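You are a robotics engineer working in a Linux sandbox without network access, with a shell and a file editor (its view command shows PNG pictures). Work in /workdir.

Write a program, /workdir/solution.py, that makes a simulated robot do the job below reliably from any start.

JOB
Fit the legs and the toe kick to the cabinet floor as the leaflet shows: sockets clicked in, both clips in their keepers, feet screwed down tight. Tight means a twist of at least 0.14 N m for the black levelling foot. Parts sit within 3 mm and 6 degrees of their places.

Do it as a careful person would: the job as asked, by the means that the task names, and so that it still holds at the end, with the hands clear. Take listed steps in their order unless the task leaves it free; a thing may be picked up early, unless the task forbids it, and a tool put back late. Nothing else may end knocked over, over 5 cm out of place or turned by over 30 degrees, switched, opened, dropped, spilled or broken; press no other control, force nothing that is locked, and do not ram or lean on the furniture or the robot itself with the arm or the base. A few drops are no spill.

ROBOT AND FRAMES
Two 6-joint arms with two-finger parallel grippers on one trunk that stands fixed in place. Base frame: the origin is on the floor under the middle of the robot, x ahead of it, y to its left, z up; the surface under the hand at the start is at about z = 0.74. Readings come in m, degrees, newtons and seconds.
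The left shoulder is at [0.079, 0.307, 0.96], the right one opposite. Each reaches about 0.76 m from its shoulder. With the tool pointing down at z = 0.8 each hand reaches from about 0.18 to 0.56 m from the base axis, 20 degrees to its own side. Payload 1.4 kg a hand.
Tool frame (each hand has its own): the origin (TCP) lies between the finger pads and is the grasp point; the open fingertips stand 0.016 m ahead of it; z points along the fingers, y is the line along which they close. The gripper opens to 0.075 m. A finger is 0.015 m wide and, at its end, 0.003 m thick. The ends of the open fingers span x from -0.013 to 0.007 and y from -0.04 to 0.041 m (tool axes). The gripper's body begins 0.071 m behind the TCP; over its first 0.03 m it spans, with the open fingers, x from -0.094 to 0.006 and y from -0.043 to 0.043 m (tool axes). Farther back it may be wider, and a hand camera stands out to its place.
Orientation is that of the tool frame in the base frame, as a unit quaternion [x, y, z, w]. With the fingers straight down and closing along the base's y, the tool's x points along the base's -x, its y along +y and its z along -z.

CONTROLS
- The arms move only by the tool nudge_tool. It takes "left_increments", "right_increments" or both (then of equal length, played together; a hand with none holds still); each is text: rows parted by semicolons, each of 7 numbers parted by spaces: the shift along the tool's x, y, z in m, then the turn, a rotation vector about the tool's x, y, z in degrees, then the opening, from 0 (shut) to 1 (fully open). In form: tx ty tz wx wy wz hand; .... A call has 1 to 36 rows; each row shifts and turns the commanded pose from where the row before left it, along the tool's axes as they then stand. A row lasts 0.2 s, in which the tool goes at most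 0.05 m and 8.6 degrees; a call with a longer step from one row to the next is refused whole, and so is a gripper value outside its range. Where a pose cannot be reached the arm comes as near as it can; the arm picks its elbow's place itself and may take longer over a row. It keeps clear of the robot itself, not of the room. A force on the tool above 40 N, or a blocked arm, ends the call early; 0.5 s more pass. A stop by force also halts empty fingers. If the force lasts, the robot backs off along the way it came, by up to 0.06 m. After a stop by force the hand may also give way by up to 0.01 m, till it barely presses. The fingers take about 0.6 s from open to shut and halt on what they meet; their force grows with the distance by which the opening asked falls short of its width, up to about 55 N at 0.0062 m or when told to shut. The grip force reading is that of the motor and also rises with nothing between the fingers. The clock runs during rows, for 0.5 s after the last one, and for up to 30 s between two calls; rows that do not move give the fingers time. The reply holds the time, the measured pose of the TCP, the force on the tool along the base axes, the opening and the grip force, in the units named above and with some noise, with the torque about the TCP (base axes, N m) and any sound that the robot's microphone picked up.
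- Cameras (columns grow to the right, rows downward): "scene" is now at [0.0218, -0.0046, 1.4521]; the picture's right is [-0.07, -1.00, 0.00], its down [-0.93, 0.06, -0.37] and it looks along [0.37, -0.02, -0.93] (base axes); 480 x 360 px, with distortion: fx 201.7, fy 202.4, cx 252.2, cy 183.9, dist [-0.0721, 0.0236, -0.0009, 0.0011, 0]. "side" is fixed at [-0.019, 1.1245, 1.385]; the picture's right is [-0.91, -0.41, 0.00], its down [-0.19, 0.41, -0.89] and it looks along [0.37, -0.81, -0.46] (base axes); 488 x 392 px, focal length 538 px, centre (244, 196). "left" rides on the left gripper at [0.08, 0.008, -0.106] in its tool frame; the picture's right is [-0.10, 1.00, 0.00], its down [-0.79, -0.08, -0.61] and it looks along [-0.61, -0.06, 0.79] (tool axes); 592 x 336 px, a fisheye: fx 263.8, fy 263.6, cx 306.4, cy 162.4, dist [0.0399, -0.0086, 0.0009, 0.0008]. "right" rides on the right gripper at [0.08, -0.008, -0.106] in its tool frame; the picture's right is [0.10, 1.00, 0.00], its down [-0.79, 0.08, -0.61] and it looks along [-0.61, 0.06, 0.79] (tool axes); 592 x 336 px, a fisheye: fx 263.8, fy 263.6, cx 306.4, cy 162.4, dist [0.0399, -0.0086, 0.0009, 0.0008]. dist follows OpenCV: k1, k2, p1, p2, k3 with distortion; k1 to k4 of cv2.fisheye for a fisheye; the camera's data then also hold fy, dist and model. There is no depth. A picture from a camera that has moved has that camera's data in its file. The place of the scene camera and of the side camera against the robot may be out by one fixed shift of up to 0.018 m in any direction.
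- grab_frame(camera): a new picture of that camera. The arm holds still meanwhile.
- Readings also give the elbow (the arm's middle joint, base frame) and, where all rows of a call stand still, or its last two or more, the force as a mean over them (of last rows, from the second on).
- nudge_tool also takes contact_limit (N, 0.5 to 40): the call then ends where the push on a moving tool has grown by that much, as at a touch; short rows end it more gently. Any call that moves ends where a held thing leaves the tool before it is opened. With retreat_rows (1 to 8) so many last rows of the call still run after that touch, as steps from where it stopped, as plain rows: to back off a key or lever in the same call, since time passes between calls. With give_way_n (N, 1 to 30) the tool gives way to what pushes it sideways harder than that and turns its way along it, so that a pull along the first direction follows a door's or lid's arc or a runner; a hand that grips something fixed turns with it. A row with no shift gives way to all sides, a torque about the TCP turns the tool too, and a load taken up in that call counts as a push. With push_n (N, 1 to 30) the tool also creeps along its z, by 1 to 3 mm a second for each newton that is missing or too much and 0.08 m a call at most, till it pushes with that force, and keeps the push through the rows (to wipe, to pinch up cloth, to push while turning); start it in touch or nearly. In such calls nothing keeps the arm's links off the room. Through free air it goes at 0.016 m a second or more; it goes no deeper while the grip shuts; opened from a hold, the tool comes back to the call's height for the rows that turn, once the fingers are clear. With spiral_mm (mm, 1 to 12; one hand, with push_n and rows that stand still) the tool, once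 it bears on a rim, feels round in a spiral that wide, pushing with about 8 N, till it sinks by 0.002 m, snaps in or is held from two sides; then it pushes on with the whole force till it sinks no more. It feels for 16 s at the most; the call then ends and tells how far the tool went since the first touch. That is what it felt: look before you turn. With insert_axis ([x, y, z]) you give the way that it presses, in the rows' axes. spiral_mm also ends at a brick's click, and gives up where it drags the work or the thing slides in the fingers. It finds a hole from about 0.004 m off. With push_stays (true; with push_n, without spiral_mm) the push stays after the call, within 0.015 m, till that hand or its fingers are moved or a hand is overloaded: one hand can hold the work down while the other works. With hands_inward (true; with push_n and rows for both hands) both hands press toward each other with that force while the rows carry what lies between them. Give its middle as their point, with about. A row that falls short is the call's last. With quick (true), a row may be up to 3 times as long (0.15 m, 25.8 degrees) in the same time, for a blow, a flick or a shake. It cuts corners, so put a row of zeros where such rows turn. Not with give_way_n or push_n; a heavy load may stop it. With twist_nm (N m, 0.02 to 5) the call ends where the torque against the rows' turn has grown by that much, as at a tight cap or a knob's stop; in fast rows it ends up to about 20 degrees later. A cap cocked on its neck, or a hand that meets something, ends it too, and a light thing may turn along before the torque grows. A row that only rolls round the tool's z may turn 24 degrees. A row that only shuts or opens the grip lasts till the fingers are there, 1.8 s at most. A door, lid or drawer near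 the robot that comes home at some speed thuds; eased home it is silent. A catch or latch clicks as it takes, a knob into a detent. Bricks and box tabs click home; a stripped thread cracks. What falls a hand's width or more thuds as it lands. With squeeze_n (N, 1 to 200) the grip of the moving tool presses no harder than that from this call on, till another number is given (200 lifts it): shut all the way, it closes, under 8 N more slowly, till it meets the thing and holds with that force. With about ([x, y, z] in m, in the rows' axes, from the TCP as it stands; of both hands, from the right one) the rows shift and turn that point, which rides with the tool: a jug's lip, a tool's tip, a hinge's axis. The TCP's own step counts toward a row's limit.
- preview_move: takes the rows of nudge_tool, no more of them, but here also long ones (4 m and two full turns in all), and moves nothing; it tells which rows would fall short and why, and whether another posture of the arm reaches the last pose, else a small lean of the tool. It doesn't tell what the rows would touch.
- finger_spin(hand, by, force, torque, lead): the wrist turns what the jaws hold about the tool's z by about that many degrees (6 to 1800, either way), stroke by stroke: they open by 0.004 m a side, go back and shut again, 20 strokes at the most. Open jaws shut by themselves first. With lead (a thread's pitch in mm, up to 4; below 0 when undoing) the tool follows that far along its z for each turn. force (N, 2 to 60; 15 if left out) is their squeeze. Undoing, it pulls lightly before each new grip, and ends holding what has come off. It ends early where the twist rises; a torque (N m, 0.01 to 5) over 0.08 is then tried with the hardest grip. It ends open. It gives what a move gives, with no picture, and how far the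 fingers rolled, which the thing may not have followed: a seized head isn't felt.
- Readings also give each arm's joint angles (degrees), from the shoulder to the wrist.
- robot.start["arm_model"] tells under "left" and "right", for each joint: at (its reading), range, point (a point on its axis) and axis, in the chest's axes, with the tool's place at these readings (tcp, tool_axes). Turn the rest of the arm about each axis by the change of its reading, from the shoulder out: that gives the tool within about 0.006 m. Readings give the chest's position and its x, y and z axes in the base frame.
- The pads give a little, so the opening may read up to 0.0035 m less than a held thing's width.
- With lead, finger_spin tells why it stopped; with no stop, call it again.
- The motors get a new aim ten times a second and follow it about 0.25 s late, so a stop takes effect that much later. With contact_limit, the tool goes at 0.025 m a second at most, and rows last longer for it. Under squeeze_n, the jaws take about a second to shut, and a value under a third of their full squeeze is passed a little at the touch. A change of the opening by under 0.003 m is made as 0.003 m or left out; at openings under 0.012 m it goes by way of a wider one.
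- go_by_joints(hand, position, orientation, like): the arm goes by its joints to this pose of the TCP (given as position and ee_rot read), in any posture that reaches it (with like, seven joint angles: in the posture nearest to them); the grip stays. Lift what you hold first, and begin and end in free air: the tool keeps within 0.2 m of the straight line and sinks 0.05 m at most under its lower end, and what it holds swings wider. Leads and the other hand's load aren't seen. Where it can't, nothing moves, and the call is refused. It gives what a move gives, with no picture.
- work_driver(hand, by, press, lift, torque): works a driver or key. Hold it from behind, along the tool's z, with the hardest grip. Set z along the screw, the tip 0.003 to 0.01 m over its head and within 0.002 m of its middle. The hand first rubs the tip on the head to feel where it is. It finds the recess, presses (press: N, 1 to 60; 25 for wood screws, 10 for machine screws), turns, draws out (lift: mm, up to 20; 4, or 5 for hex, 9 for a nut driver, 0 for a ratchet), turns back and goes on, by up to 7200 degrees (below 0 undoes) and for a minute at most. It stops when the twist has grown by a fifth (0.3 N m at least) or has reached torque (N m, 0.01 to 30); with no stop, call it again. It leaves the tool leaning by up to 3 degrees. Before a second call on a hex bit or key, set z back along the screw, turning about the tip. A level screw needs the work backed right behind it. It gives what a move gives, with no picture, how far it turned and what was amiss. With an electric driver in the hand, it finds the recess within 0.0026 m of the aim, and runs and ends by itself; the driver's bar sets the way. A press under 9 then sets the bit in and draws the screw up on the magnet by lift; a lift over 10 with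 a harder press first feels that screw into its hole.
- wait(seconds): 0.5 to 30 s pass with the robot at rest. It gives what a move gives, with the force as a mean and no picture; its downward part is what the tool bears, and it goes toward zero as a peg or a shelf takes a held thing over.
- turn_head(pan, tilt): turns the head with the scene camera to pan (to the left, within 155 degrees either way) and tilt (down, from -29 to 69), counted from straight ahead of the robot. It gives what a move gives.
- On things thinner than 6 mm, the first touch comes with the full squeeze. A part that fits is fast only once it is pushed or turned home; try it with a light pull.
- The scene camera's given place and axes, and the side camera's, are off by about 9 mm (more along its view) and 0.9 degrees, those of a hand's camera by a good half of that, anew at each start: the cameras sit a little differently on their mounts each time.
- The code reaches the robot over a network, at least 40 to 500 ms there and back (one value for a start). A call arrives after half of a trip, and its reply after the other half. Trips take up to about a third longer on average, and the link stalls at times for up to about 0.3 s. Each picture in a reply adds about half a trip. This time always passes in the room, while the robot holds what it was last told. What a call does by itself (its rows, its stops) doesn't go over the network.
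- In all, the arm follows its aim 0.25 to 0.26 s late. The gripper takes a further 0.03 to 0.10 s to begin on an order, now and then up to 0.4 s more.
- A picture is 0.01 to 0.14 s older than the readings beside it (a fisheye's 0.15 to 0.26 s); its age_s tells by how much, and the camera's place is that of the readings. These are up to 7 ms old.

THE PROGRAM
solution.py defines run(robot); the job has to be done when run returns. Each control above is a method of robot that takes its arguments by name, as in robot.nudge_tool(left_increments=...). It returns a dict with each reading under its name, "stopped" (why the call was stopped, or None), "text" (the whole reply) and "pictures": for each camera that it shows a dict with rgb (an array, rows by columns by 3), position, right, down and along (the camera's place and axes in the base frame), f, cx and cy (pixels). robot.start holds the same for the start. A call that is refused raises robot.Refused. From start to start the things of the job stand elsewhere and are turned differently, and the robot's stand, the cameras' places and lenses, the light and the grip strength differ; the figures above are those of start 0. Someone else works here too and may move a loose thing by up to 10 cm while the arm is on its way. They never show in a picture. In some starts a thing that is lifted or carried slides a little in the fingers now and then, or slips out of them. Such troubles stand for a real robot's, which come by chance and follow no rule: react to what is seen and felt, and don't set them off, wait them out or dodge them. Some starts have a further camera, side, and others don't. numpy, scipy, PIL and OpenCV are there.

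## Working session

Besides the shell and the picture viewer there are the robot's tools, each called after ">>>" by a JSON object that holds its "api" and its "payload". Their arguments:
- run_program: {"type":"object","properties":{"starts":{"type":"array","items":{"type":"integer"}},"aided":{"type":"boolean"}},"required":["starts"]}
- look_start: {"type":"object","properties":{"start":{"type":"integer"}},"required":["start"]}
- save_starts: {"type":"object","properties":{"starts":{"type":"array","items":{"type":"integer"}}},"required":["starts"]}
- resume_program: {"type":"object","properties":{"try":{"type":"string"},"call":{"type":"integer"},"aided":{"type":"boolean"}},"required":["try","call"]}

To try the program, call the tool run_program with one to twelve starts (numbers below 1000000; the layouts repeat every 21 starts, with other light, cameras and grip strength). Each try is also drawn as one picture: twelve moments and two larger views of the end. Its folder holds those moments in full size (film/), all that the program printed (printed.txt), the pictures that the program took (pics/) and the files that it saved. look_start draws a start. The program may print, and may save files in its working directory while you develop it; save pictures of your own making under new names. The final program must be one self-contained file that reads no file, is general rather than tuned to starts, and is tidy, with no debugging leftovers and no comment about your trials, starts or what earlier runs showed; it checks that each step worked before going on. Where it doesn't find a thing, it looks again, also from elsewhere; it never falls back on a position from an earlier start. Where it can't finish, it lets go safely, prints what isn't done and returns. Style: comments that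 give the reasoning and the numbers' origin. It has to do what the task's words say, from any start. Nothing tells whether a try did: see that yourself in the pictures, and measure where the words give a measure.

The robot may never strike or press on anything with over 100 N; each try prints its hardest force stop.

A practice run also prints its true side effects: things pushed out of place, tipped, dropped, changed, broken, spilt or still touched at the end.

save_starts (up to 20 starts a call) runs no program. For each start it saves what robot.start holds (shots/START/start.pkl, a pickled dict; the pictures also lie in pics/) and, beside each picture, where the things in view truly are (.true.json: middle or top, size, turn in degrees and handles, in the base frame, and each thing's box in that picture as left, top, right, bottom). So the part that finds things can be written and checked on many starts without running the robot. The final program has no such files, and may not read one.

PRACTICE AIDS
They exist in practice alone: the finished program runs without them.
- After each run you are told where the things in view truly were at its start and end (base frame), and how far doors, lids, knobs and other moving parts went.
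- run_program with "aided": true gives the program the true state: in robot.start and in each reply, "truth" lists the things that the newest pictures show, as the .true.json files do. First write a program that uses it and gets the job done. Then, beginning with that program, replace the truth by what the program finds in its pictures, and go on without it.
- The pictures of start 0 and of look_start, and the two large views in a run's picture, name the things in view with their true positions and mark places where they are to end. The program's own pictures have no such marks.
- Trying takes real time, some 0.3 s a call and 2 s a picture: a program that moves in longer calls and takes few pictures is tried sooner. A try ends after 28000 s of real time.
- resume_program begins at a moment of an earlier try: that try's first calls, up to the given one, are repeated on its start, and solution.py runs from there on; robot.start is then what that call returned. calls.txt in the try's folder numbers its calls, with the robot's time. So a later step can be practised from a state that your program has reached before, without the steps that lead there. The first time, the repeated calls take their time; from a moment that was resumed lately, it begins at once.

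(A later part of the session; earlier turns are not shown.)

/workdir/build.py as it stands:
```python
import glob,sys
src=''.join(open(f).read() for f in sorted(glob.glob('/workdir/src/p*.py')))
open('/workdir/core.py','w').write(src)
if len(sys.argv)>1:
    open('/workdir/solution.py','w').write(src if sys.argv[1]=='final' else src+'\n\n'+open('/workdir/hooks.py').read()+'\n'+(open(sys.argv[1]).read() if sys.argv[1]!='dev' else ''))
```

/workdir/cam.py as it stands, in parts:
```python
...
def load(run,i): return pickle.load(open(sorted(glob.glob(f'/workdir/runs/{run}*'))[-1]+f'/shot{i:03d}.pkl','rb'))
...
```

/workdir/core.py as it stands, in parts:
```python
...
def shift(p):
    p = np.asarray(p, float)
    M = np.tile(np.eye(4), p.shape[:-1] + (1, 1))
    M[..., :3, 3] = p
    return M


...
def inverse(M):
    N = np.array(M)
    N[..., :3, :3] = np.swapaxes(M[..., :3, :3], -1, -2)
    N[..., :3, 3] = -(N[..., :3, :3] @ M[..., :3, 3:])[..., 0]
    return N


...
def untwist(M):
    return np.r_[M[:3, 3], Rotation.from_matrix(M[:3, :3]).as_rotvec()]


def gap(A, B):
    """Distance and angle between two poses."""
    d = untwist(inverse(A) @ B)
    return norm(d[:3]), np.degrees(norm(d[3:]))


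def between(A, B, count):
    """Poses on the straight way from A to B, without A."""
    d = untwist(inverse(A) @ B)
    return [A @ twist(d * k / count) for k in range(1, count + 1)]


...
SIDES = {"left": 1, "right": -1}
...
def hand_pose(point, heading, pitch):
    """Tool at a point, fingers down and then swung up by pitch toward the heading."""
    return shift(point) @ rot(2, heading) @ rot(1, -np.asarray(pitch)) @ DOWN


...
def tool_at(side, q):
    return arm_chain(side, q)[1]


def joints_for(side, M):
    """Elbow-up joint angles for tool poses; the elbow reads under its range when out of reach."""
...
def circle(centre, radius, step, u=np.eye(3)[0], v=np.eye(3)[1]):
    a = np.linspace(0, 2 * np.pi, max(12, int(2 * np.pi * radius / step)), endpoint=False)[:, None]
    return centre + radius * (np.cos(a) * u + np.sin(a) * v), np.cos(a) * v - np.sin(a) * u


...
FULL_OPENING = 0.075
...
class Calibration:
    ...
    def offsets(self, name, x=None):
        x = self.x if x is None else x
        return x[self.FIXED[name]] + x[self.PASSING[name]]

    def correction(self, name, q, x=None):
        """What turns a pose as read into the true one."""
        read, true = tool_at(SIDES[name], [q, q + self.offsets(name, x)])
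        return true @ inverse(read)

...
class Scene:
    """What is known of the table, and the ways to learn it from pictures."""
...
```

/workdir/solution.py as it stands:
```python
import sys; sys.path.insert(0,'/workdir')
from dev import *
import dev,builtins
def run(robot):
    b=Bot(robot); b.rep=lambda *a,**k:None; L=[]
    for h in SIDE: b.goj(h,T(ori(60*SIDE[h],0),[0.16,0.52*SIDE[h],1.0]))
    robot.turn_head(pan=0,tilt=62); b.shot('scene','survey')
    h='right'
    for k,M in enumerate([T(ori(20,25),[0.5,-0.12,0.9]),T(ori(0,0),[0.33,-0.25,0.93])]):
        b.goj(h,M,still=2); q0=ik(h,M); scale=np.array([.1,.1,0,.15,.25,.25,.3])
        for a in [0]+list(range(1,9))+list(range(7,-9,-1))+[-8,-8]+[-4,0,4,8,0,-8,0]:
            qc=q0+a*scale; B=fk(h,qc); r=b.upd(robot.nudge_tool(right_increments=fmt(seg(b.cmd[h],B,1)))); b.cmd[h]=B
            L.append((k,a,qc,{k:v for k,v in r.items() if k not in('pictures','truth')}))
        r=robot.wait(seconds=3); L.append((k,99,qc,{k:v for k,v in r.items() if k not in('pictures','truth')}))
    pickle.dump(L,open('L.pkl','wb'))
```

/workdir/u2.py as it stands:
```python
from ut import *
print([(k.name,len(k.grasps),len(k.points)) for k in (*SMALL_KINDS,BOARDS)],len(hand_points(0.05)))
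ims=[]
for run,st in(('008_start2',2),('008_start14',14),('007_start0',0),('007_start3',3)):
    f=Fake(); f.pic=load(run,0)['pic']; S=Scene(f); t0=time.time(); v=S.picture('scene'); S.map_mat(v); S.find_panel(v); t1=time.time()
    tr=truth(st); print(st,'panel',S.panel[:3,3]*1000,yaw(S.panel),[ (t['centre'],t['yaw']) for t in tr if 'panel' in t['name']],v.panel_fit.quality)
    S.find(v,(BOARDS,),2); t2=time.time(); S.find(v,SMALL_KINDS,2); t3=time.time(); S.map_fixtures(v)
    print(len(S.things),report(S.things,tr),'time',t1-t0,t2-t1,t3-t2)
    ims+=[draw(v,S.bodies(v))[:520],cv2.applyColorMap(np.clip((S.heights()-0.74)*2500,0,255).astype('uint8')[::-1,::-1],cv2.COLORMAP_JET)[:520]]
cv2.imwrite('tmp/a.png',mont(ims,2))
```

```bash
cd /workdir; cat src/p5_world.py
```

```text
# ------------------------------------------------------------------------------- calibration

class Calibration:
    """A Kalman filter over all that is off: for each arm its joints' fixed errors, their
    errors that come and go with the posture, and the camera's mount; the head camera's mount;
    and the panel's pose. It also stands for the panel as the holder of fitted parts."""

    FIXED = {"left": slice(0, 6), "right": slice(18, 24)}
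    PASSING = {"left": slice(6, 12), "right": slice(24, 30)}
    MOUNT = {"left": slice(12, 18), "right": slice(30, 36), "scene": slice(36, 42)}
    PLACE = slice(42, 48)
    # Degrees. The task gives 2 to 6 at the fingertips; nearly all of it sits in the wrist.
    FIXED_SPREAD = np.array([0.6, 0.6, 0.6, 3, 3, 3])
    PASSING_SPREAD = np.array([0.1, 0.2, 0.2, 0.25, 0.25, 0.25])

    def __init__(self):
        self.x, self.P, self.panel = np.zeros(48), np.zeros((48, 48)), None
        self.last_joints = {}
        for name in SIDES:
            self.restart(self.FIXED[name], np.diag(self.FIXED_SPREAD ** 2))
            self.restart(self.PASSING[name], np.diag(self.PASSING_SPREAD ** 2))
            self.restart(self.MOUNT[name], spread((3, 3, 6), 0.4))
        self.restart(self.MOUNT["scene"], spread((7, 7, 12), 0.8))

    def restart(self, part, cov):
        self.x[part] = self.P[part] = self.P[:, part] = 0
        self.P[part, part] = cov

    def set_panel(self, X):
        self.panel = X
        self.restart(self.PLACE, spread((20, 20, 1), (0.1, 0.1, 3)))

    def loosen_panel(self, millimetres, degrees):
        self.P[self.PLACE, self.PLACE] += spread((millimetres, millimetres, 0), (0, 0, degrees))

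    @property
    def pose(self):
        return self.panel @ twist(self.x[self.PLACE])

    def offsets(self, name, x=None):
        x = self.x if x is None else x
        return x[self.FIXED[name]] + x[self.PASSING[name]]

    def correction(self, name, q, x=None):
        """What turns a pose as read into the true one."""
        read, true = tool_at(SIDES[name], [q, q + self.offsets(name, x)])
        return true @ inverse(read)

    def mounted(self, view, x=None):
        return view.given @ twist((self.x if x is None else x)[self.MOUNT[view.name]])

    def camera(self, view, x=None):
        if view.name not in SIDES:
            return self.mounted(view, x)
        return self.correction(view.name, view.joints, x) @ self.mounted(view, x)

    def panel_in(self, view, x):
        return inverse(self.camera(view, x)) @ self.panel @ twist(x[self.PLACE])

    def tool_in(self, view, x=None):
        return inverse(self.mounted(view, x)) @ view.tool

    def moved(self, name, q):
        """The passing errors are forgotten over some 30 degrees of travel."""
        keep = np.exp(-0.02 - norm(q - self.last_joints.get(name, q)) / 30)
        part = self.PASSING[name]
        self.last_joints[name] = q
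        self.x[part] *= keep
        self.P[part] *= keep
        self.P[:, part] *= keep
        self.P[part, part] += (1 - keep ** 2) * np.diag(self.PASSING_SPREAD ** 2)

    def linear(self, predict, view, x):
        X, H = predict(view, x), np.zeros((6, 48))
        parts = [table[view.name] for table in (self.FIXED, self.PASSING, self.MOUNT)
                 if view.name in table]
        for k in np.r_[(*parts, self.PLACE)]:
            D = inverse(X) @ predict(view, x + 1e-6 * np.eye(48)[k])
            H[:, k] = D[[0, 1, 2, 2, 0, 1], [3, 3, 3, 1, 2, 0]] / 1e-6
        return X, H

    def expect(self, predict, view):
        """The pose in the camera that predict gives, and its covariance."""
        X, H = self.linear(predict, view, self.x)
        return X, H @ self.P @ H.T

    def learn(self, predict, view, fit):
        # Neighbouring edge points share their errors, hence half the information and a floor.
        noise = np.linalg.inv(fit.info / 2 + np.eye(6)) + spread_in(spread(0.15, 0.04), fit.X)
        x = self.x
        for _ in range(3):
            X, H = self.linear(predict, view, x)
            gain = self.P @ H.T @ np.linalg.inv(H @ self.P @ H.T + noise)
            before, x = x, self.x + gain @ (untwist(inverse(X) @ fit.X) + H @ (x - self.x))
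            if np.abs(H @ (x - before)).max() < 0.005:
                break
        rest = np.eye(48) - gain @ H
        self.x, self.P = x, rest @ self.P @ rest.T + gain @ noise @ gain.T
        view.pose = self.camera(view)


# ------------------------------------------------------------------------------- height maps
# Seen from above, in cells of 2 mm; rows run along x.

CELL, MAP_CORNER, MAP_SHAPE = 0.002, np.array([-0.1, -0.85]), (575, 850)
MAP_XY = MAP_CORNER + CELL * np.stack(np.indices(MAP_SHAPE), -1)
# The slab that carries the arms; it can overhang the table.
PLATFORM = Shape([box((-70, 170), (-420, 420), (830, 895), BLACK)], DARK)


def cells(points):
    k = ((points[..., :2] - MAP_CORNER) / CELL + 0.5).astype(np.int32)
    return np.clip(k[..., 0], 0, MAP_SHAPE[0] - 1), np.clip(k[..., 1], 0, MAP_SHAPE[1] - 1)


def disc(radius):
    return cv2.getStructuringElement(cv2.MORPH_ELLIPSE, (2 * radius + 1,) * 2)


def largest(mask):
    _, labels, stats, _ = cv2.connectedComponentsWithStats(mask.astype(np.uint8))
    return labels == 1 + stats[1:, cv2.CC_STAT_AREA].argmax() if len(stats) > 1 else labels > 0


def filled(mask):
    """The convex hull of a mask."""
    out = np.zeros(mask.shape, np.uint8)
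    if mask.any():
        cv2.fillConvexPoly(out, cv2.convexHull(cv2.findNonZero(mask.astype(np.uint8))), 1)
    return out > 0


def stamp(heights, shape, X):
    """Raise a height map to the tops of a shape's solids."""
    for solid in shape.solids:
        points = carry(X, solid.points)
        hull = cv2.convexHull(np.stack(cells(points)[::-1], -1))
        x, y, w, h = cv2.boundingRect(hull)
        patch = cv2.fillConvexPoly(np.zeros((h, w), np.float32), hull - np.int32([x, y]),
                                   float(points[:, 2].max()))
        np.maximum(heights[y:y + h, x:x + w], patch, out=heights[y:y + h, x:x + w])


class Obstacles:
    """A height map, widened by each of some clearances."""

    CLEARANCES = (0.002, 0.004, 0.008, 0.014, 0.022)

    def __init__(self, heights):
        self.maps = []
        for step in np.diff((0,) + self.CLEARANCES):
            heights = cv2.dilate(heights, disc(round(step / CELL)))
            self.maps.append(heights)

    def level(self, points, margin):
        """How many of the clearances each cloud keeps while it stays a margin above the map."""
        rows, columns = cells(points)
        flat, z = rows * MAP_SHAPE[1] + columns, points[..., 2] - margin
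        level, alive = np.zeros(len(points), int), np.arange(len(points))
        for heights in self.maps:
            alive = alive[(z[alive] > heights.ravel()[flat[alive]]).all(-1)]
            level[alive] += 1
        return level


# ------------------------------------------------------------------------------------- scene

class Scene:
    """What is known of the table, and the ways to learn it from pictures."""

    def __init__(self, robot):
        self.robot, self.calibration = robot, Calibration()
        self.arms, self.things, self.mats = {}, [], {}
        self.mat = self.fixed = None

    @property
    def panel(self):
        return self.calibration.pose

    def loose(self, kind=None):
        return [t for t in self.things if t.holder is None and kind in (None, t.kind)]

    def missing(self):
        return [k for k in (*SMALL_KINDS, BOARDS) if sum(t.kind is k for t in self.things) < k.count]

    def heights(self, without=()):
        heights = self.fixed.copy()
        stamp(heights, PANEL, self.panel)
        for thing in self.things:
            if thing not in without and thing.holder in (None, self.calibration):
                stamp(heights, thing.kind.shape, thing.pose)
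        return heights

    def support(self, point):
        """Height of the level on which a thing at this point would rest."""
        x, y, _ = np.abs(carry(inverse(self.panel), point))
        return TABLE + PANEL_THICKNESS * (x < 0.19 and y < 0.12)

    def picture(self, name):
        view = View(self.robot.grab_frame(camera=name)["pictures"][name], self.mats.get(name))
        view.name, self.mats[name] = name, view.mat
        if name in SIDES:
            arm = self.arms[name]
            view.joints, view.tool, view.width = arm.joints, arm.read_pose, arm.width
            self.calibration.moved(name, arm.joints)
        view.pose = self.calibration.camera(view)
        return view

    def bodies(self, view, without=(), hand=True):
        """All that is known to stand in a picture, posed in its camera's frame."""
        posed = [(PLATFORM, LEVEL)] + [(t.kind.shape, t.pose) for t in self.things if t not in without]
        if self.calibration.panel is not None and PANEL not in without:
            posed.append((PANEL, self.panel))
        posed = [(shape, inverse(view.pose) @ X) for shape, X in posed]
        if view.name in SIDES:
            tool = self.calibration.tool_in(view)
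            posed.append((HOUSING, tool))
            posed += [(FINGERS[s], tool @ shift([0, s * view.width / 2, 0])) for s in FINGERS if hand]
        return [(shape, X) for shape, X in posed if carry(X, shape.middle)[2] > -shape.radius]

    # -- calibrating

    def see_fingers(self, view):
        """The fingers' place in the picture tells how the camera sits on its mount."""
        X, cov = self.calibration.expect(self.calibration.tool_in, view)
        fit = best_fit(view, finger_pair(view.width), X, cov + spread(0.3, 0.1), [(HOUSING, X)], 10)
        if fit.quality > 0.45:
            self.calibration.learn(self.calibration.tool_in, view, fit)

    def fit_panel(self, view, slack=(0.3, 0.05)):
        X, cov = self.calibration.expect(self.calibration.panel_in, view)
        cov = 1.5 * cov + spread((slack[0], slack[0], 0.3), (0.05, 0.05, slack[1]))
        return best_fit(view, PANEL, X, cov, self.bodies(view, [PANEL]), 5, enough=0.55)

    def see_panel(self, view):
        """Calibrate on the panel, allowing for a shove if it is not where it was."""
        for slack in ((0.3, 0.05), (4, 1.5)):
            fit = self.fit_panel(view, slack)
            if fit.outline.weight.sum() < 40:
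                return False
            if fit.quality > 0.45 and fit.score > 0.4:
                if slack[0] > 1:
                    self.calibration.loosen_panel(*slack)
                self.calibration.learn(self.calibration.panel_in, view, fit)
                return True
        return False

    # -- the whole table, from the head

    def from_above(self, view, layer, z):
        """A layer of the picture as a map of the level z; what the platform hides is empty."""
        layer = layer * (1 - cv2.dilate(view.silhouette(PLATFORM, inverse(view.pose)), disc(2)))
        uv = view.show(np.dstack([MAP_XY, np.full(MAP_SHAPE, z)])).astype(np.float32)
        return cv2.remap(layer.astype(np.float32), uv, None, cv2.INTER_LINEAR)

    def map_mat(self, view):
        """The mat, and the leaflet: the large white area that reaches into it from behind."""
        green = self.from_above(view, view.classes[MAT], TABLE) > 0.5
        mat = filled(largest(cv2.morphologyEx(green.astype(np.uint8), cv2.MORPH_OPEN, disc(4))))
        white = (self.from_above(view, view.classes[WHITE], TABLE) > 0.5) & mat & (MAP_XY[..., 0] > 0.4)
        self.leaflet = filled(largest(cv2.morphologyEx(white.astype(np.uint8), cv2.MORPH_CLOSE, disc(3))))
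        self.mat = cv2.erode(mat.astype(np.uint8), disc(5)) > cv2.dilate(self.leaflet.astype(np.uint8), disc(3))

    def find_panel(self, view):
        """The best match of a wooden rectangle, then the way round that suits its holes."""
        wood = self.from_above(view, view.classes[WOOD], TABLE + PANEL_THICKNESS) * self.mat
        wood, matches = wood[::2, ::2].astype(np.float32), []
        for heading in range(0, 180, 3):
            x, y, _ = np.abs(carry(rot(2, -heading), grid((-240, 240), (-240, 240), (0, 0), 4))).T
            outside = np.maximum(x - 0.19, y - 0.12).reshape(121, 121)
            match = cv2.filter2D(wood, -1, np.float32(np.where(outside < 0, 1, -1.0 * (outside < 0.016))))
            matches.append((match.max(), heading, np.unravel_index(match.argmax(), match.shape)))
        _, heading, cell = max(matches)
        X = shift([*MAP_XY[::2, ::2][cell], TABLE + PANEL_THICKNESS]) @ rot(2, heading)
        fits = []
        for half in (0, 180):
            guess = inverse(view.pose) @ X @ rot(2, half)
            fits.append(best_fit(view, PANEL, guess, spread((4, 4, 8), (0.7, 0.7, 1.5)),
                                 self.bodies(view, [PANEL, *self.loose()])))
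        fit = max(fits, key=lambda f: f.quality)
        if fit.quality < 0.35:
            raise Trouble("the panel is not to be seen")
        self.calibration.set_panel(view.pose @ fit.guess)
        self.calibration.learn(self.calibration.panel_in, view, fit)
        view.panel_fit = fit

    def map_fixtures(self, view):
        """Heights of what never moves: the table, the wooden holders, leaflet and platform."""
        self.fixed = np.full(MAP_SHAPE, TABLE, np.float32)
        wood = view.classes[WOOD] * (1 - self.covered(view, self.bodies(view, self.loose(SOCKETS)
                                                                       + self.loose(FEET)), 3))
        wood = ((self.from_above(view, wood, TABLE + 0.012) > 0.5) & self.mat).astype(np.uint8)
        wood = cv2.morphologyEx(cv2.morphologyEx(wood, cv2.MORPH_OPEN, disc(3)), cv2.MORPH_CLOSE, disc(13))
        # The sockets' rack is broad and 14 mm high, the feet's channel narrow and 19 mm.
        rack = cv2.dilate(cv2.morphologyEx(wood, cv2.MORPH_OPEN, disc(14)), disc(8))
        self.fixed += wood * np.where(rack, 0.014, 0.019)
        # The leaflet leans back by about 35 degrees and is 0.25 m high.
        behind = np.cumsum(cv2.dilate(self.leaflet.astype(np.uint8), disc(2)), 0) * CELL
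        behind = np.where(behind > 0, np.cumsum(behind > 0, 0) * CELL, 0)
        self.fixed += np.where(behind > 0, np.minimum(0.02 + 1.7 * behind, 0.3), 0)
        stamp(self.fixed, PLATFORM, LEVEL)

    # -- single things

    def covered(self, view, bodies, pixels):
        mask = np.zeros(view.rgb.shape[:2], np.uint8)
        for shape, X in bodies:
            mask |= view.silhouette(shape, X)
        return cv2.dilate(mask, disc(pixels))

    def see(self, view, thing, slack, least=0.42):
        """Measure a thing near its known pose. True if the picture bears it out."""
        guess = inverse(view.pose) @ thing.pose
        cov = thing.cov + slack
        fit = best_fit(view, thing.kind.shape, guess, cov, self.bodies(view, [thing]), 3)
        if fit.score < least or fit.support < 15 or fit.colours()[0] < 0.6:
            return False
        thing.put(view.pose @ fit.X)
        thing.cov = cov - cov @ np.linalg.solve(fit.info / 3 @ cov + np.eye(6), fit.info / 3 @ cov)
        thing.seen_from = norm(fit.X[:3, 3])
        return True

    def in_view(self, view, thing):
        """The share of a thing that nothing known hides and that lies inside the picture."""
        points = carry(inverse(view.pose) @ thing.pose, thing.kind.points)
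        clear = cast(self.bodies(view, [thing]), unit(points))[0] > norm(points) - 0.003
        return (clear & view.inside(view.pixels(points)) & (points[:, 2] > 0)).mean()

    def resting_slack(self, thing, millimetres, degrees):
        """Doubt about a resting thing: mostly in its place and heading."""
        return spread_in(spread((millimetres, millimetres, 1.5), (1, 1, degrees)),
                         inverse(upright(thing.pose)))

    def review(self, view, near=0.42):
        """Measure again the loose things in plain view, forget those that are not there, and
        find those that are missing."""
        for thing in sorted(self.loose(), key=lambda t: norm(t.middle - view.pose[:3, 3])):
            distance = norm(thing.middle - view.pose[:3, 3])
            if thing.kind is BOARDS or distance > near or self.in_view(view, thing) < 0.8:
                continue
            # From the head a thing's kind and rest are only a guess.
            if thing.seen_from > 0.6 or not self.see(view, thing, self.resting_slack(thing, 2.5, 3)):
                self.things.remove(thing)
        self.find(view, SMALL_KINDS, near)

    def find(self, view, kinds, near):
        """Explain the blobs of these kinds' colours that no known thing accounts for."""
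        uv = np.stack(np.meshgrid(*(np.arange(0, n, 4.0) + 1.5 for n in view.size)), -1)
        ground = view.on_level(uv, TABLE + 0.015)
        distance = norm(ground - view.pose[:3, 3])
        allowed = cv2.resize(np.uint8(self.mat[cells(ground)] & view.inside(uv, 0) & (distance < near + 0.15)),
                             None, fx=4, fy=4, interpolation=cv2.INTER_NEAREST)
        allowed = allowed[:view.size[1], :view.size[0]] > self.covered(view, self.bodies(view, [PANEL]), 2)
        tried = np.zeros_like(allowed)
        likeness = np.max([view.likeness(k.shape) for k in kinds], 0)
        for _ in range(24):
            mask = cv2.morphologyEx(np.uint8((likeness > 0.5) & allowed & ~tried), cv2.MORPH_OPEN,
                                    disc(2 if view.fisheye else 1))
            blob = largest(mask)
            if not blob.any():
                return
            centre = np.argwhere(blob).mean(0)[::-1]
            reach = norm(view.on_level(centre, TABLE + 0.02) - view.pose[:3, 3])
            # The smallest part, a clip on its side, shows some 900 square mm.
            small = blob.sum() * (reach / view.focal[0]) ** 2 < 4e-4
            thing = None if small or reach > near else self.explain(view, blob, allowed, kinds)
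            if thing is None:
                tried |= blob
                continue
            self.add(thing)
            allowed &= self.covered(view, [(thing.kind.shape, inverse(view.pose) @ thing.pose)], 2) == 0
            if kinds == (BOARDS,):
                return

    def add(self, thing):
        """Two things cannot share a place; and one too many means that another has gone."""
        for old in self.loose():
            if norm(old.middle - thing.middle) < (0.06 if old.seen_from > 0.6 > thing.seen_from
                                                  and old.kind is thing.kind else 0.025):
                self.things.remove(old)
        self.things.append(thing)

    def explain(self, view, blob, allowed, kinds):
        """The kind and resting pose that best explain a blob, or a part of it."""
        x, y, w, h = cv2.boundingRect(np.uint8(blob))
        centre, to_camera = np.argwhere(blob).mean(0)[::-1], inverse(view.pose)
        floor = self.support(view.on_level(centre, TABLE + 0.03))
        others, fits = self.bodies(view), []
        for kind in kinds:
            shape, likeness = kind.shape, view.likeness(kind.shape)
            if (likeness[blob] > 0.7).mean() < 0.15:
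                continue
            pixels = view.focal[0] / norm(view.on_level(centre, floor + 0.04) - view.pose[:3, 3])
            half = int(1.25 * shape.radius * pixels) + 2
            votes = np.pad((2 * likeness - 1) * allowed, half).astype(np.float32)
            window, matches = votes[y:y + h + 2 * half, x:x + w + 2 * half], []
            for R, unusual in kind.poses(3 if kind is BOARDS else 15):
                middle = carry(R, shape.middle)

                def pose_at(uv):
                    return shift(view.on_level(uv, floor + middle[2]) - middle) @ R

                template = view.silhouette(shape, to_camera @ pose_at(centre), centre - half, (2 * half + 1,) * 2)
                match = cv2.matchTemplate(window, np.float32(template), cv2.TM_CCORR)
                _, most, _, at = cv2.minMaxLoc(match)
                matches.append((most / blob.sum() - unusual, unusual, pose_at(np.add(at, (x, y)) * 1.0)))
            chosen = []
            for value, unusual, X in sorted(matches, key=lambda m: -m[0]):
                if len(chosen) < 4 and all(min(gap(X @ S, Y)[1] for S in kind.alike) > 22 for Y in chosen):
                    chosen.append(X)
                    fits.append((value, unusual, kind, X))
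        best = None
        for value, unusual, kind, X in sorted(fits, key=lambda f: -f[0])[:7]:
            turn = 2 if kind is BOARDS else 7
            cov = spread_in(spread((3, 3, 4), (3, 3, turn)), inverse(upright(X) @ shift(kind.shape.middle)))
            fit = Fit(view, kind.shape, to_camera @ X, cov, others, 3)
            share, _ = fit.colours()
            mask = view.silhouette(kind.shape, fit.X) * allowed
            value = ((2 * view.likeness(kind.shape) - 1) * mask).sum() / blob.sum()
            value = 0.7 * value + fit.score + 0.5 * share - unusual
            if fit.score > 0.35 and share > 0.65 and fit.support > 8 and (best is None or value > best[0]):
                cov = cov - cov @ np.linalg.solve(fit.info / 3 @ cov + np.eye(6), fit.info / 3 @ cov)
                best = value, Thing(kind, view.pose @ fit.X, cov, norm(fit.X[:3, 3]))
```

View /workdir/start0/pics/000_scene.png

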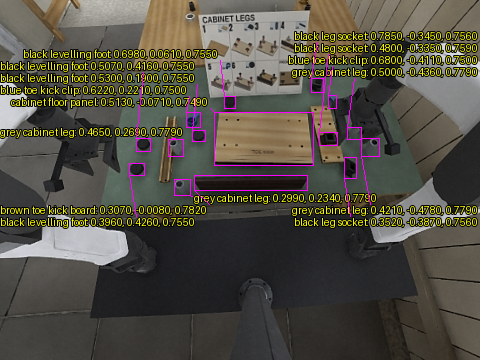

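View /workdir/start0/pics/000_side.png

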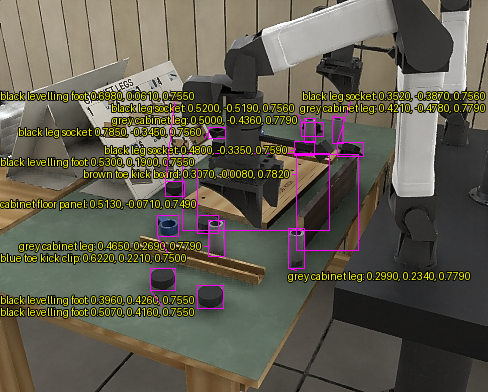

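```bash
cd /workdir; cat > src/p6_arm.py <<'EOF'


# -------------------------------------------------------------------------------------- arms

class Arm:
    """One arm. Aim is the pose last commanded and read_pose the one that the motors tell;
    pose is where the tool truly is, as far as the calibration knows."""

    def __init__(self, name, scene):
        self.name, self.side, self.scene = name, SIDES[name], scene
        self.read(scene.robot.start)
        self.aim, self.opening = self.read_pose, FULL_OPENING

    def read(self, reply):
        def value(key):
            return np.array(reply[f"{self.name}_{key}"], float)

        self.read_pose = shift(value("position"))
        self.read_pose[:3, :3] = Rotation.from_quat(value("ee_rot")).as_matrix()
        q, s = value("joint angles"), self.side
        self.joints = np.array([-s * q[0], q[1], q[3], q[4], s * (q[5] - 90), s * q[6]])
        self.width, self.force = float(value("gripper_width")), value("force")

    @property
    def pose(self):
        return self.scene.calibration.correction(self.name, self.joints) @ self.read_pose

    def joints_at(self, M):
        """The joint readings at which the tool truly is at M."""
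        return joints_for(self.side, M) - self.scene.calibration.offsets(self.name)

    def call(self, control, **arguments):
        reply = getattr(self.scene.robot, control)(**arguments)
        for arm in self.scene.arms.values():
            arm.read(reply)
        return reply

    def send(self, aims, opening=None, rest=0, **options):
        """Command these poses in turn, then some rows of rest. The reply's "short" tells
        whether the call ended early."""
        self.opening = self.opening if opening is None else min(opening, FULL_OPENING)
        steps, last = [], self.aim
        for aim in aims:
            distance, angle = gap(last, aim)
            # A row may go 0.05 m and 8.6 degrees.
            for pose in between(last, aim, 1 + int(max(distance / 0.04, angle / 8))):
                steps.append(untwist(inverse(last) @ pose))
                last = pose
        steps += [np.zeros(6)] * rest
        for k in range(0, len(steps), 36):
            rows = "; ".join("%.5f %.5f %.5f %.3f %.3f %.3f %.4f"
                             % (*d[:3], *np.degrees(d[3:]), self.opening / FULL_OPENING)
                             for d in steps[k:k + 36])
            reply = self.call("nudge_tool", **{self.name + "_increments": rows}, **options)
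            reply["short"] = bool(reply["stopped"]) or "out of reach" in reply["text"]
            if reply["short"]:
                last = self.read_pose
                break
        self.aim = last
        return reply
EOF
cat > hooks.py <<'EOF'
# ---- development hooks
import time as _time, pickle as _pickle, json as _json
np.set_printoptions(precision=2,suppress=True,linewidth=200)
_LOG=open('log.txt','w',buffering=1)
def log(*a): print(*a,file=_LOG)
EOF
cat > e1.py <<'EOF'
def run(robot):
    S=Scene(robot)
    for n in SIDES: S.arms[n]=Arm(n,S)
    data=[]
    for n,pt,hd,pi in(('left',(0.5,0.15,0.92),-15,15),('right',(0.4,-0.2,0.92),40,0)):
        A=S.arms[n]; q0=joints_for(A.side,hand_pose(pt,hd,pi))
        qa=joints_for(A.side,A.aim)
        r=A.send(tool_at(A.side,np.linspace(qa,q0,12)),rest=1)
        log(r['text'])
        step=np.array([0.12,0.15,0.15,0.4,0.4,0.4]); q=q0.copy()
        for s,rest in [(1,0)]*8+[(0,2)]+[(-1,0)]*10+[(0,2)]+[(1,2)]*10+[(0,2)]:
            q=q+s*step
            r=A.send([tool_at(A.side,q)],rest=rest)
            qm=joints_for(A.side,A.read_pose)
            log(n,s,rest,(q-q0),(qm-q0),A.joints-qm)
            data.append((n,s,q-q0,qm-q0))
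        A.send(tool_at(A.side,np.linspace(q,qa,12)),rest=1)
    _pickle.dump(data,open('d.pkl','wb'))
EOF
python3 build.py e1.py
```

```text
(no output)
```

>>> {"api": "run_program", "payload": {"starts": [3,5,8]}}

```text
start 3: the program ran to its end; ended at 81 s after 66 calls; force stops 0; side effects: none; picture: runs/009_start3/film.png
truly, at the start (base frame, m): cabinet floor panel middle [0.46, 0.04, 0.749], turned -90.0 degrees; grey cabinet leg middle [0.554, 0.307, 0.779], turned 77.0 degrees; grey cabinet leg middle [0.638, 0.191, 0.779], turned -94.0 degrees; grey cabinet leg middle [0.382, -0.33, 0.779], turned -45.0 degrees; grey cabinet leg middle [0.525, -0.431, 0.779], turned 146.0 degrees; blue toe kick clip middle [0.649, 0.358, 0.75], turned -92.0 degrees; blue toe kick clip middle [0.502, -0.347, 0.75], turned 95.0 degrees; brown toe kick board middle [0.256, 0.048, 0.782], turned 82.0 degrees; black leg socket middle [0.288, -0.215, 0.756], turned 146.0 degrees; black levelling foot middle [0.269, 0.315, 0.755], turned 24.0 degrees; black leg socket middle [0.716, -0.294, 0.756], turned 66.0 degrees; black levelling foot middle [0.437, 0.541, 0.755], turned 172.0 degrees; black leg socket middle [0.51, -0.235, 0.759], turned -90.0 degrees; black levelling foot middle [0.62, 0.5, 0.755], turned 180.0 degrees; black leg socket middle [0.59, -0.235, 0.759], turned -90.0 degrees; black levelling foot middle [0.375, 0.312, 0.755], turned -97.0 degrees
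truly, at the end (base frame, m): cabinet floor panel middle [0.46, 0.04, 0.749], turned -90.0 degrees; grey cabinet leg middle [0.554, 0.307, 0.779], turned 77.0 degrees; grey cabinet leg middle [0.638, 0.191, 0.779], turned -94.0 degrees; grey cabinet leg middle [0.382, -0.33, 0.779], turned -45.0 degrees; grey cabinet leg middle [0.525, -0.431, 0.779], turned 146.0 degrees; blue toe kick clip middle [0.649, 0.358, 0.75], turned -92.0 degrees; blue toe kick clip middle [0.502, -0.347, 0.75], turned 95.0 degrees; brown toe kick board middle [0.256, 0.048, 0.782], turned 82.0 degrees; black leg socket middle [0.288, -0.215, 0.756], turned 146.0 degrees; black levelling foot middle [0.269, 0.315, 0.755], turned 24.0 degrees; black leg socket middle [0.716, -0.294, 0.756], turned 66.0 degrees; black levelling foot middle [0.437, 0.541, 0.755], turned 172.0 degrees; black leg socket middle [0.51, -0.235, 0.759], turned -90.0 degrees; black levelling foot middle [0.62, 0.5, 0.755], turned 180.0 degrees; black leg socket middle [0.59, -0.235, 0.759], turned -90.0 degrees; black levelling foot middle [0.375, 0.312, 0.755], turned -97.0 degrees

start 5: the program ran to its end; ended at 77 s after 66 calls; force stops 0; side effects: none; picture: runs/009_start5/film.png
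truly, at the start (base frame, m): cabinet floor panel middle [0.514, 0.037, 0.749], turned -91.0 degrees; grey cabinet leg middle [0.317, 0.207, 0.779], turned 151.0 degrees; grey cabinet leg middle [0.517, 0.341, 0.779], turned -138.0 degrees; grey cabinet leg middle [0.666, -0.434, 0.779], turned -156.0 degrees; grey cabinet leg middle [0.348, -0.379, 0.779], turned -131.0 degrees; blue toe kick clip middle [0.628, 0.34, 0.75], turned 174.0 degrees; blue toe kick clip middle [0.439, -0.329, 0.75], turned -101.0 degrees; brown toe kick board middle [0.308, -0.136, 0.782], turned 96.0 degrees; black leg socket middle [0.689, -0.145, 0.756], turned 125.0 degrees; black levelling foot middle [0.338, 0.321, 0.755], turned 39.0 degrees; black leg socket middle [0.712, -0.312, 0.756], turned -3.0 degrees; black levelling foot middle [0.619, 0.535, 0.755], turned 108.0 degrees; black leg socket middle [0.56, -0.235, 0.759], turned -90.0 degrees; black levelling foot middle [0.565, 0.462, 0.757], turned -22.0 degrees; black leg socket middle [0.793, -0.238, 0.756], turned 17.0 degrees; black levelling foot middle [0.42, 0.323, 0.755], turned -64.0 degrees
truly, at the end (base frame, m): cabinet floor panel middle [0.514, 0.037, 0.749], turned -91.0 degrees; grey cabinet leg middle [0.317, 0.207, 0.779], turned 151.0 degrees; grey cabinet leg middle [0.517, 0.341, 0.779], turned -138.0 degrees; grey cabinet leg middle [0.666, -0.434, 0.779], turned -156.0 degrees; grey cabinet leg middle [0.348, -0.379, 0.779], turned -131.0 degrees; blue toe kick clip middle [0.628, 0.34, 0.75], turned 174.0 degrees; blue toe kick clip middle [0.439, -0.329, 0.75], turned -101.0 degrees; brown toe kick board middle [0.308, -0.136, 0.782], turned 96.0 degrees; black leg socket middle [0.689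, -0.145, 0.756], turned 125.0 degrees; black levelling foot middle [0.338, 0.321, 0.755], turned 39.0 degrees; black leg socket middle [0.712, -0.312, 0.756], turned -3.0 degrees; black levelling foot middle [0.619, 0.535, 0.755], turned 108.0 degrees; black leg socket middle [0.56, -0.235, 0.759], turned -90.0 degrees; black levelling foot middle [0.565, 0.462, 0.757], turned -22.0 degrees; black leg socket middle [0.793, -0.238, 0.756], turned 17.0 degrees; black levelling foot middle [0.42, 0.323, 0.755], turned -64.0 degrees

start 8: the program ran to its end; ended at 83 s after 66 calls; force stops 0; side effects: none; picture: runs/009_start8/film.png
truly, at the start (base frame, m): cabinet floor panel middle [0.403, 0.046, 0.749], turned -87.0 degrees; grey cabinet leg middle [0.653, 0.304, 0.779], turned 82.0 degrees; grey cabinet leg middle [0.483, 0.287, 0.779], turned 0.0 degrees; grey cabinet leg middle [0.315, -0.308, 0.779], turned -42.0 degrees; grey cabinet leg middle [0.583, -0.434, 0.779], turned -74.0 degrees; blue toe kick clip middle [0.476, 0.552, 0.75], turned -121.0 degrees; blue toe kick clip middle [0.653, -0.281, 0.75], turned -158.0 degrees; brown toe kick board middle [0.207, 0.035, 0.782], turned 92.0 degrees; black leg socket middle [0.344, -0.399, 0.756], turned -43.0 degrees; black levelling foot middle [0.408, 0.413, 0.76], turned -31.0 degrees; black leg socket middle [0.38, -0.235, 0.759], turned -90.0 degrees; black levelling foot middle [0.565, 0.298, 0.755], turned 109.0 degrees; black leg socket middle [0.235, -0.357, 0.756], turned -167.0 degrees; black levelling foot middle [0.293, 0.301, 0.755], turned -144.0 degrees; black leg socket middle [0.493, -0.409, 0.756], turned 3.0 degrees; black levelling foot middle [0.581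, 0.148, 0.755], turned 26.0 degrees
truly, at the end (base frame, m): cabinet floor panel middle [0.403, 0.046, 0.749], turned -87.0 degrees; grey cabinet leg middle [0.653, 0.304, 0.779], turned 82.0 degrees; grey cabinet leg middle [0.483, 0.287, 0.779], turned 0.0 degrees; grey cabinet leg middle [0.315, -0.308, 0.779], turned -42.0 degrees; grey cabinet leg middle [0.583, -0.434, 0.779], turned -74.0 degrees; blue toe kick clip middle [0.476, 0.552, 0.75], turned -121.0 degrees; blue toe kick clip middle [0.653, -0.281, 0.75], turned -158.0 degrees; brown toe kick board middle [0.207, 0.035, 0.782], turned 92.0 degrees; black leg socket middle [0.344, -0.399, 0.756], turned -43.0 degrees; black levelling foot middle [0.408, 0.413, 0.76], turned -31.0 degrees; black leg socket middle [0.38, -0.235, 0.759], turned -90.0 degrees; black levelling foot middle [0.565, 0.298, 0.755], turned 109.0 degrees; black leg socket middle [0.235, -0.357, 0.756], turned -167.0 degrees; black levelling foot middle [0.293, 0.301, 0.755], turned -144.0 degrees; black leg socket middle [0.493, -0.409, 0.756], turned 3.0 degrees; black levelling foot middle [0.581, 0.148, 0.755], turned 26.0 degrees
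```

```bash
cd /workdir; head -c 900 runs/009_start3/log.txt; python3 - <<'EOF'
import pickle,numpy as np,cv2
ims=[]
for st in (3,5,8):
    d=pickle.load(open(f'runs/009_start{st}/d.pkl','rb'))
    for n in('left','right'):
        c=np.array([x[2] for x in d if x[0]==n]); m=np.array([x[3] for x in d if x[0]==n]); row=[]
        for j in range(6):
            im=np.full((130,240,3),255,'uint8'); sc=(40 if j<3 else 15); off=np.mean(m[:,j]-c[:,j])
            for v,col in((c[:,j],(0,0,0)),(m[:,j]-off,(0,0,255))):
                p=np.c_[np.arange(len(v))*7+5,90-v*sc].astype('int32'); cv2.polylines(im,[p],False,col)
                for a in p: cv2.circle(im,tuple(map(int,a)),1,col,-1)
            cv2.putText(im,f'{st}{n[0]} J{j} off{off:.2f}',(2,12),0,0.4,(0,0,0)); row.append(im)
        ims.append(np.hstack(row))
cv2.imwrite('tmp/a.png',np.vstack(ims))
EOF
```

```text
t: 3.8
left_position: [0.4974, 0.1495, 0.9212]
left_ee_rot: [0.136, 0.983, -0.021, 0.125]
left_force: [-5.0, 2.0, -1.3]
left_ft_torque: [-0.03, 0.07, -0.04]
left_gripper_width: 0.0751
left_grasp_force: 0.1
left_joint angles: [18.8, 40.8, 0.0, 61.9, 62.8, 90.4, 3.0]
left_elbow: [0.242, 0.238, 1.16]
right_position: [0.3528, -0.1775, 0.9597]
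right_ee_rot: [-0.004, 1.0, 0.005, 0.002]
right_force: [0.1, 0.2, -0.4]
right_ft_torque: [0.01, -0.01, 0.02]
right_gripper_width: 0.0751
right_grasp_force: 0.2
right_joint angles: [19.8, 18.7, 0.0, 87.3, 73.6, 89.5, 19.3]
right_elbow: [0.158, -0.2651, 1.2098]
left joints allow a turn about the tool's z of: [120.0, -110.0]
chest position: [-0.0, 0.0001, 0.9599]
chest axes: [[1.0, 0.0, 0.0], [0.0, 1.0, 0.0], [0.0, 0.0, 1.0]]
head pan, tilt: [3.0, 61.1]
left 1 0 [0.12 0.15 0.15 0.4  0.4  0.4 ] [ 0.19 -0.02 -0.04  0.49 -0.48 -0.19] [-0.06  0.08 -0.15  0.11 
```

View /workdir/tmp/a.png

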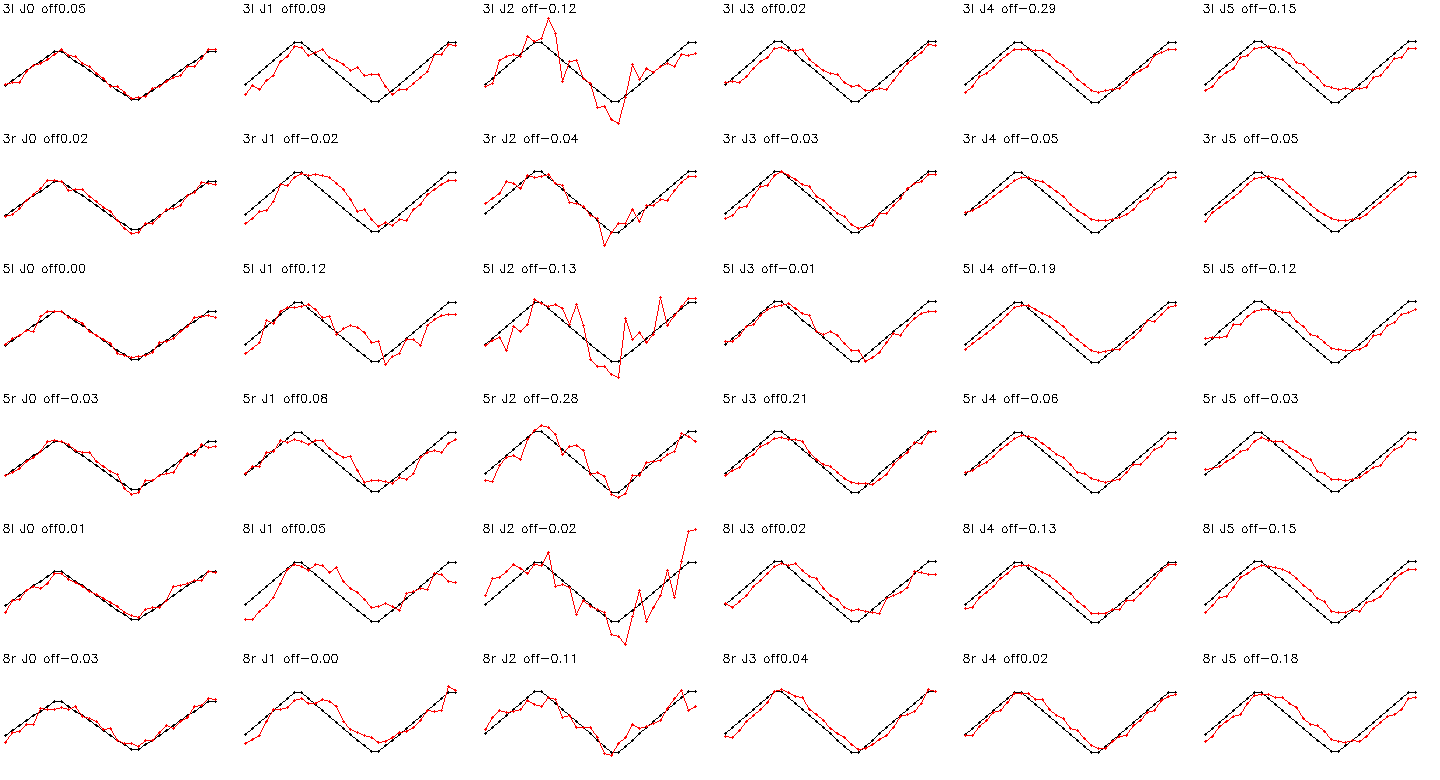

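```bash
cd /workdir; export OMP_NUM_THREADS=1; python3 u2.py | cut -c1-600; python3 -c "
import cv2
im=cv2.imread('tmp/a.png'); print(im.shape); cv2.imwrite('tmp/a.png',im[:1040])"
```

```text
[('socket', 424, 260), ('leg', 1152, 72), ('foot', 1152, 62), ('clip', 582, 98), ('toe kick', 196, 404)] 246
2 panel [426.  147.9 758. ] -90.02655817433663 [([0.414, 0.094, 0.749], 90.0)] 0.6178886070266749
7 clip [14 13 -1] y3 t0/0 d0.99; leg [13 13  0] y8 t1/0 d0.93; foot [17  9  2] y0 t44/0 d0.86; foot [20 14 -5] y0 t46/0 d0.93; leg [ 39  31 -25] y26 t91/0 d1.06; foot [18 11  1] y0 t45/0 d1.00; foot [13 11  1] y0 t45/45 d0.90 time 0.9246671199798584 4.477488040924072 2.3336546421051025
14 panel [536.8  91.6 758.1] 84.62564101340907 [([0.525, 0.102, 0.749], 85.0)] 0.87058698725397
15 toe kick!=socket [ 0 59 -8] y-94 t91/3 d0.90; leg [ 13 -15  -7] y8 t1/0 d0.92; socket [  7 -10   0] y-1 t1/0 d0.86; leg [  9 -10   0] y40 t2/0 d0.77; leg [ 14 -10  -1] y3 t1/0 d1.00; leg [ 16 -10   0] y7 t1/0 d0.98; socket [  9 -12   0] y1 t2/3 d0.93; clip [ 10 -12  -1] y3 t1/0 d1.00; foot [ 16 -13   1] y0 t44/0 d0.85; foot [11 -6  2] y0 t44/0 d0.98; foot [12 -6  1] y0 t45/0 d0.93; clip [ 13 -13   2] y-2 t0/0 d1.10; socket [  4 -10   4] y3 t1/0 d0.95; foot [13 -6  2] y0 t45/0 d1.04; foot!=socket [ 17 -12   1] y0 t45/0 d1.04 time 0.7363674640655518 2.1970059871673584 4.265870571136475
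0 panel [500.5 -78.6 758.1] -95.01260661530489 [([0.513, -0.071, 0.749], -95.0)] 0.876839173162761
15 toe kick [-10  -6  -2] y-0 t1/0 d0.76; socket [-15  -6   1] y-0 t1/0 d0.99; foot!=socket [-17  -3   2] y0 t44/31 d0.86; leg [-12  -8  -3] y5 t1/0 d0.94; clip [-11  -9   0] y1 t0/0 d0.94; leg [-8 -5 -1] y-39 t1/0 d0.79; leg [-15 -10  -2] y-3 t3/0 d0.95; clip [-14  -7  -1] y1 t0/0 d1.04; leg [-8 -8  0] y39 t0/0 d0.87; foot!=socket [-15  -7  -1] y0 t44/0 d0.89; foot [-6 -8 -3] y0 t0/0 d0.97; foot [ -5 -11   1] y0 t45/0 d0.89; foot [-11  -9   2] y0 t45/0 d0.87; foot [ -8 -11   1] y0 t45/0 d0.93; foot!=socket [-21   0   0] y0 t45/0 d1.07 time 0.8564071655273438 3.208101272583008 3.94982409477233
3 panel [446.9  37.2 758. ] -89.54310750223226 [([0.46, 0.04, 0.749], -90.0)] 0.8810276910172408
15 toe kick [-11  -5   1] y1 t1/0 d0.75; leg [-10  -1  -1] y29 t1/0 d0.93; socket [-10  -4   0] y2 t32/31 d0.78; clip [-12  -1   1] y-2 t0/0 d0.91; leg [-7 -3 -1] y14 t1/0 d0.86; leg [-11  -1  -1] y18 t1/0 d0.97; foot [-19  -2   3] y0 t44/0 d0.81; foot!=socket [-17   7   4] y0 t90/0 d0.85; foot [-12  -8   2] y0 t45/0 d0.84; foot!=socket [-11   3  -5] y0 t1/0 d0.93; clip [-17  -1  -1] y2 t1/0 d1.01; foot [-15  -6   1] y0 t45/0 d0.97; leg [-11   0  -1] y19 t1/0 d0.95; foot!=socket [-15   3  -1] y0 t1/0 d1.02; foot [-15  -2   0] y0 t45/0 d1.03 time 0.8917224407196045 3.9944489002227783 3.78210592
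(2080, 1920, 3)
```

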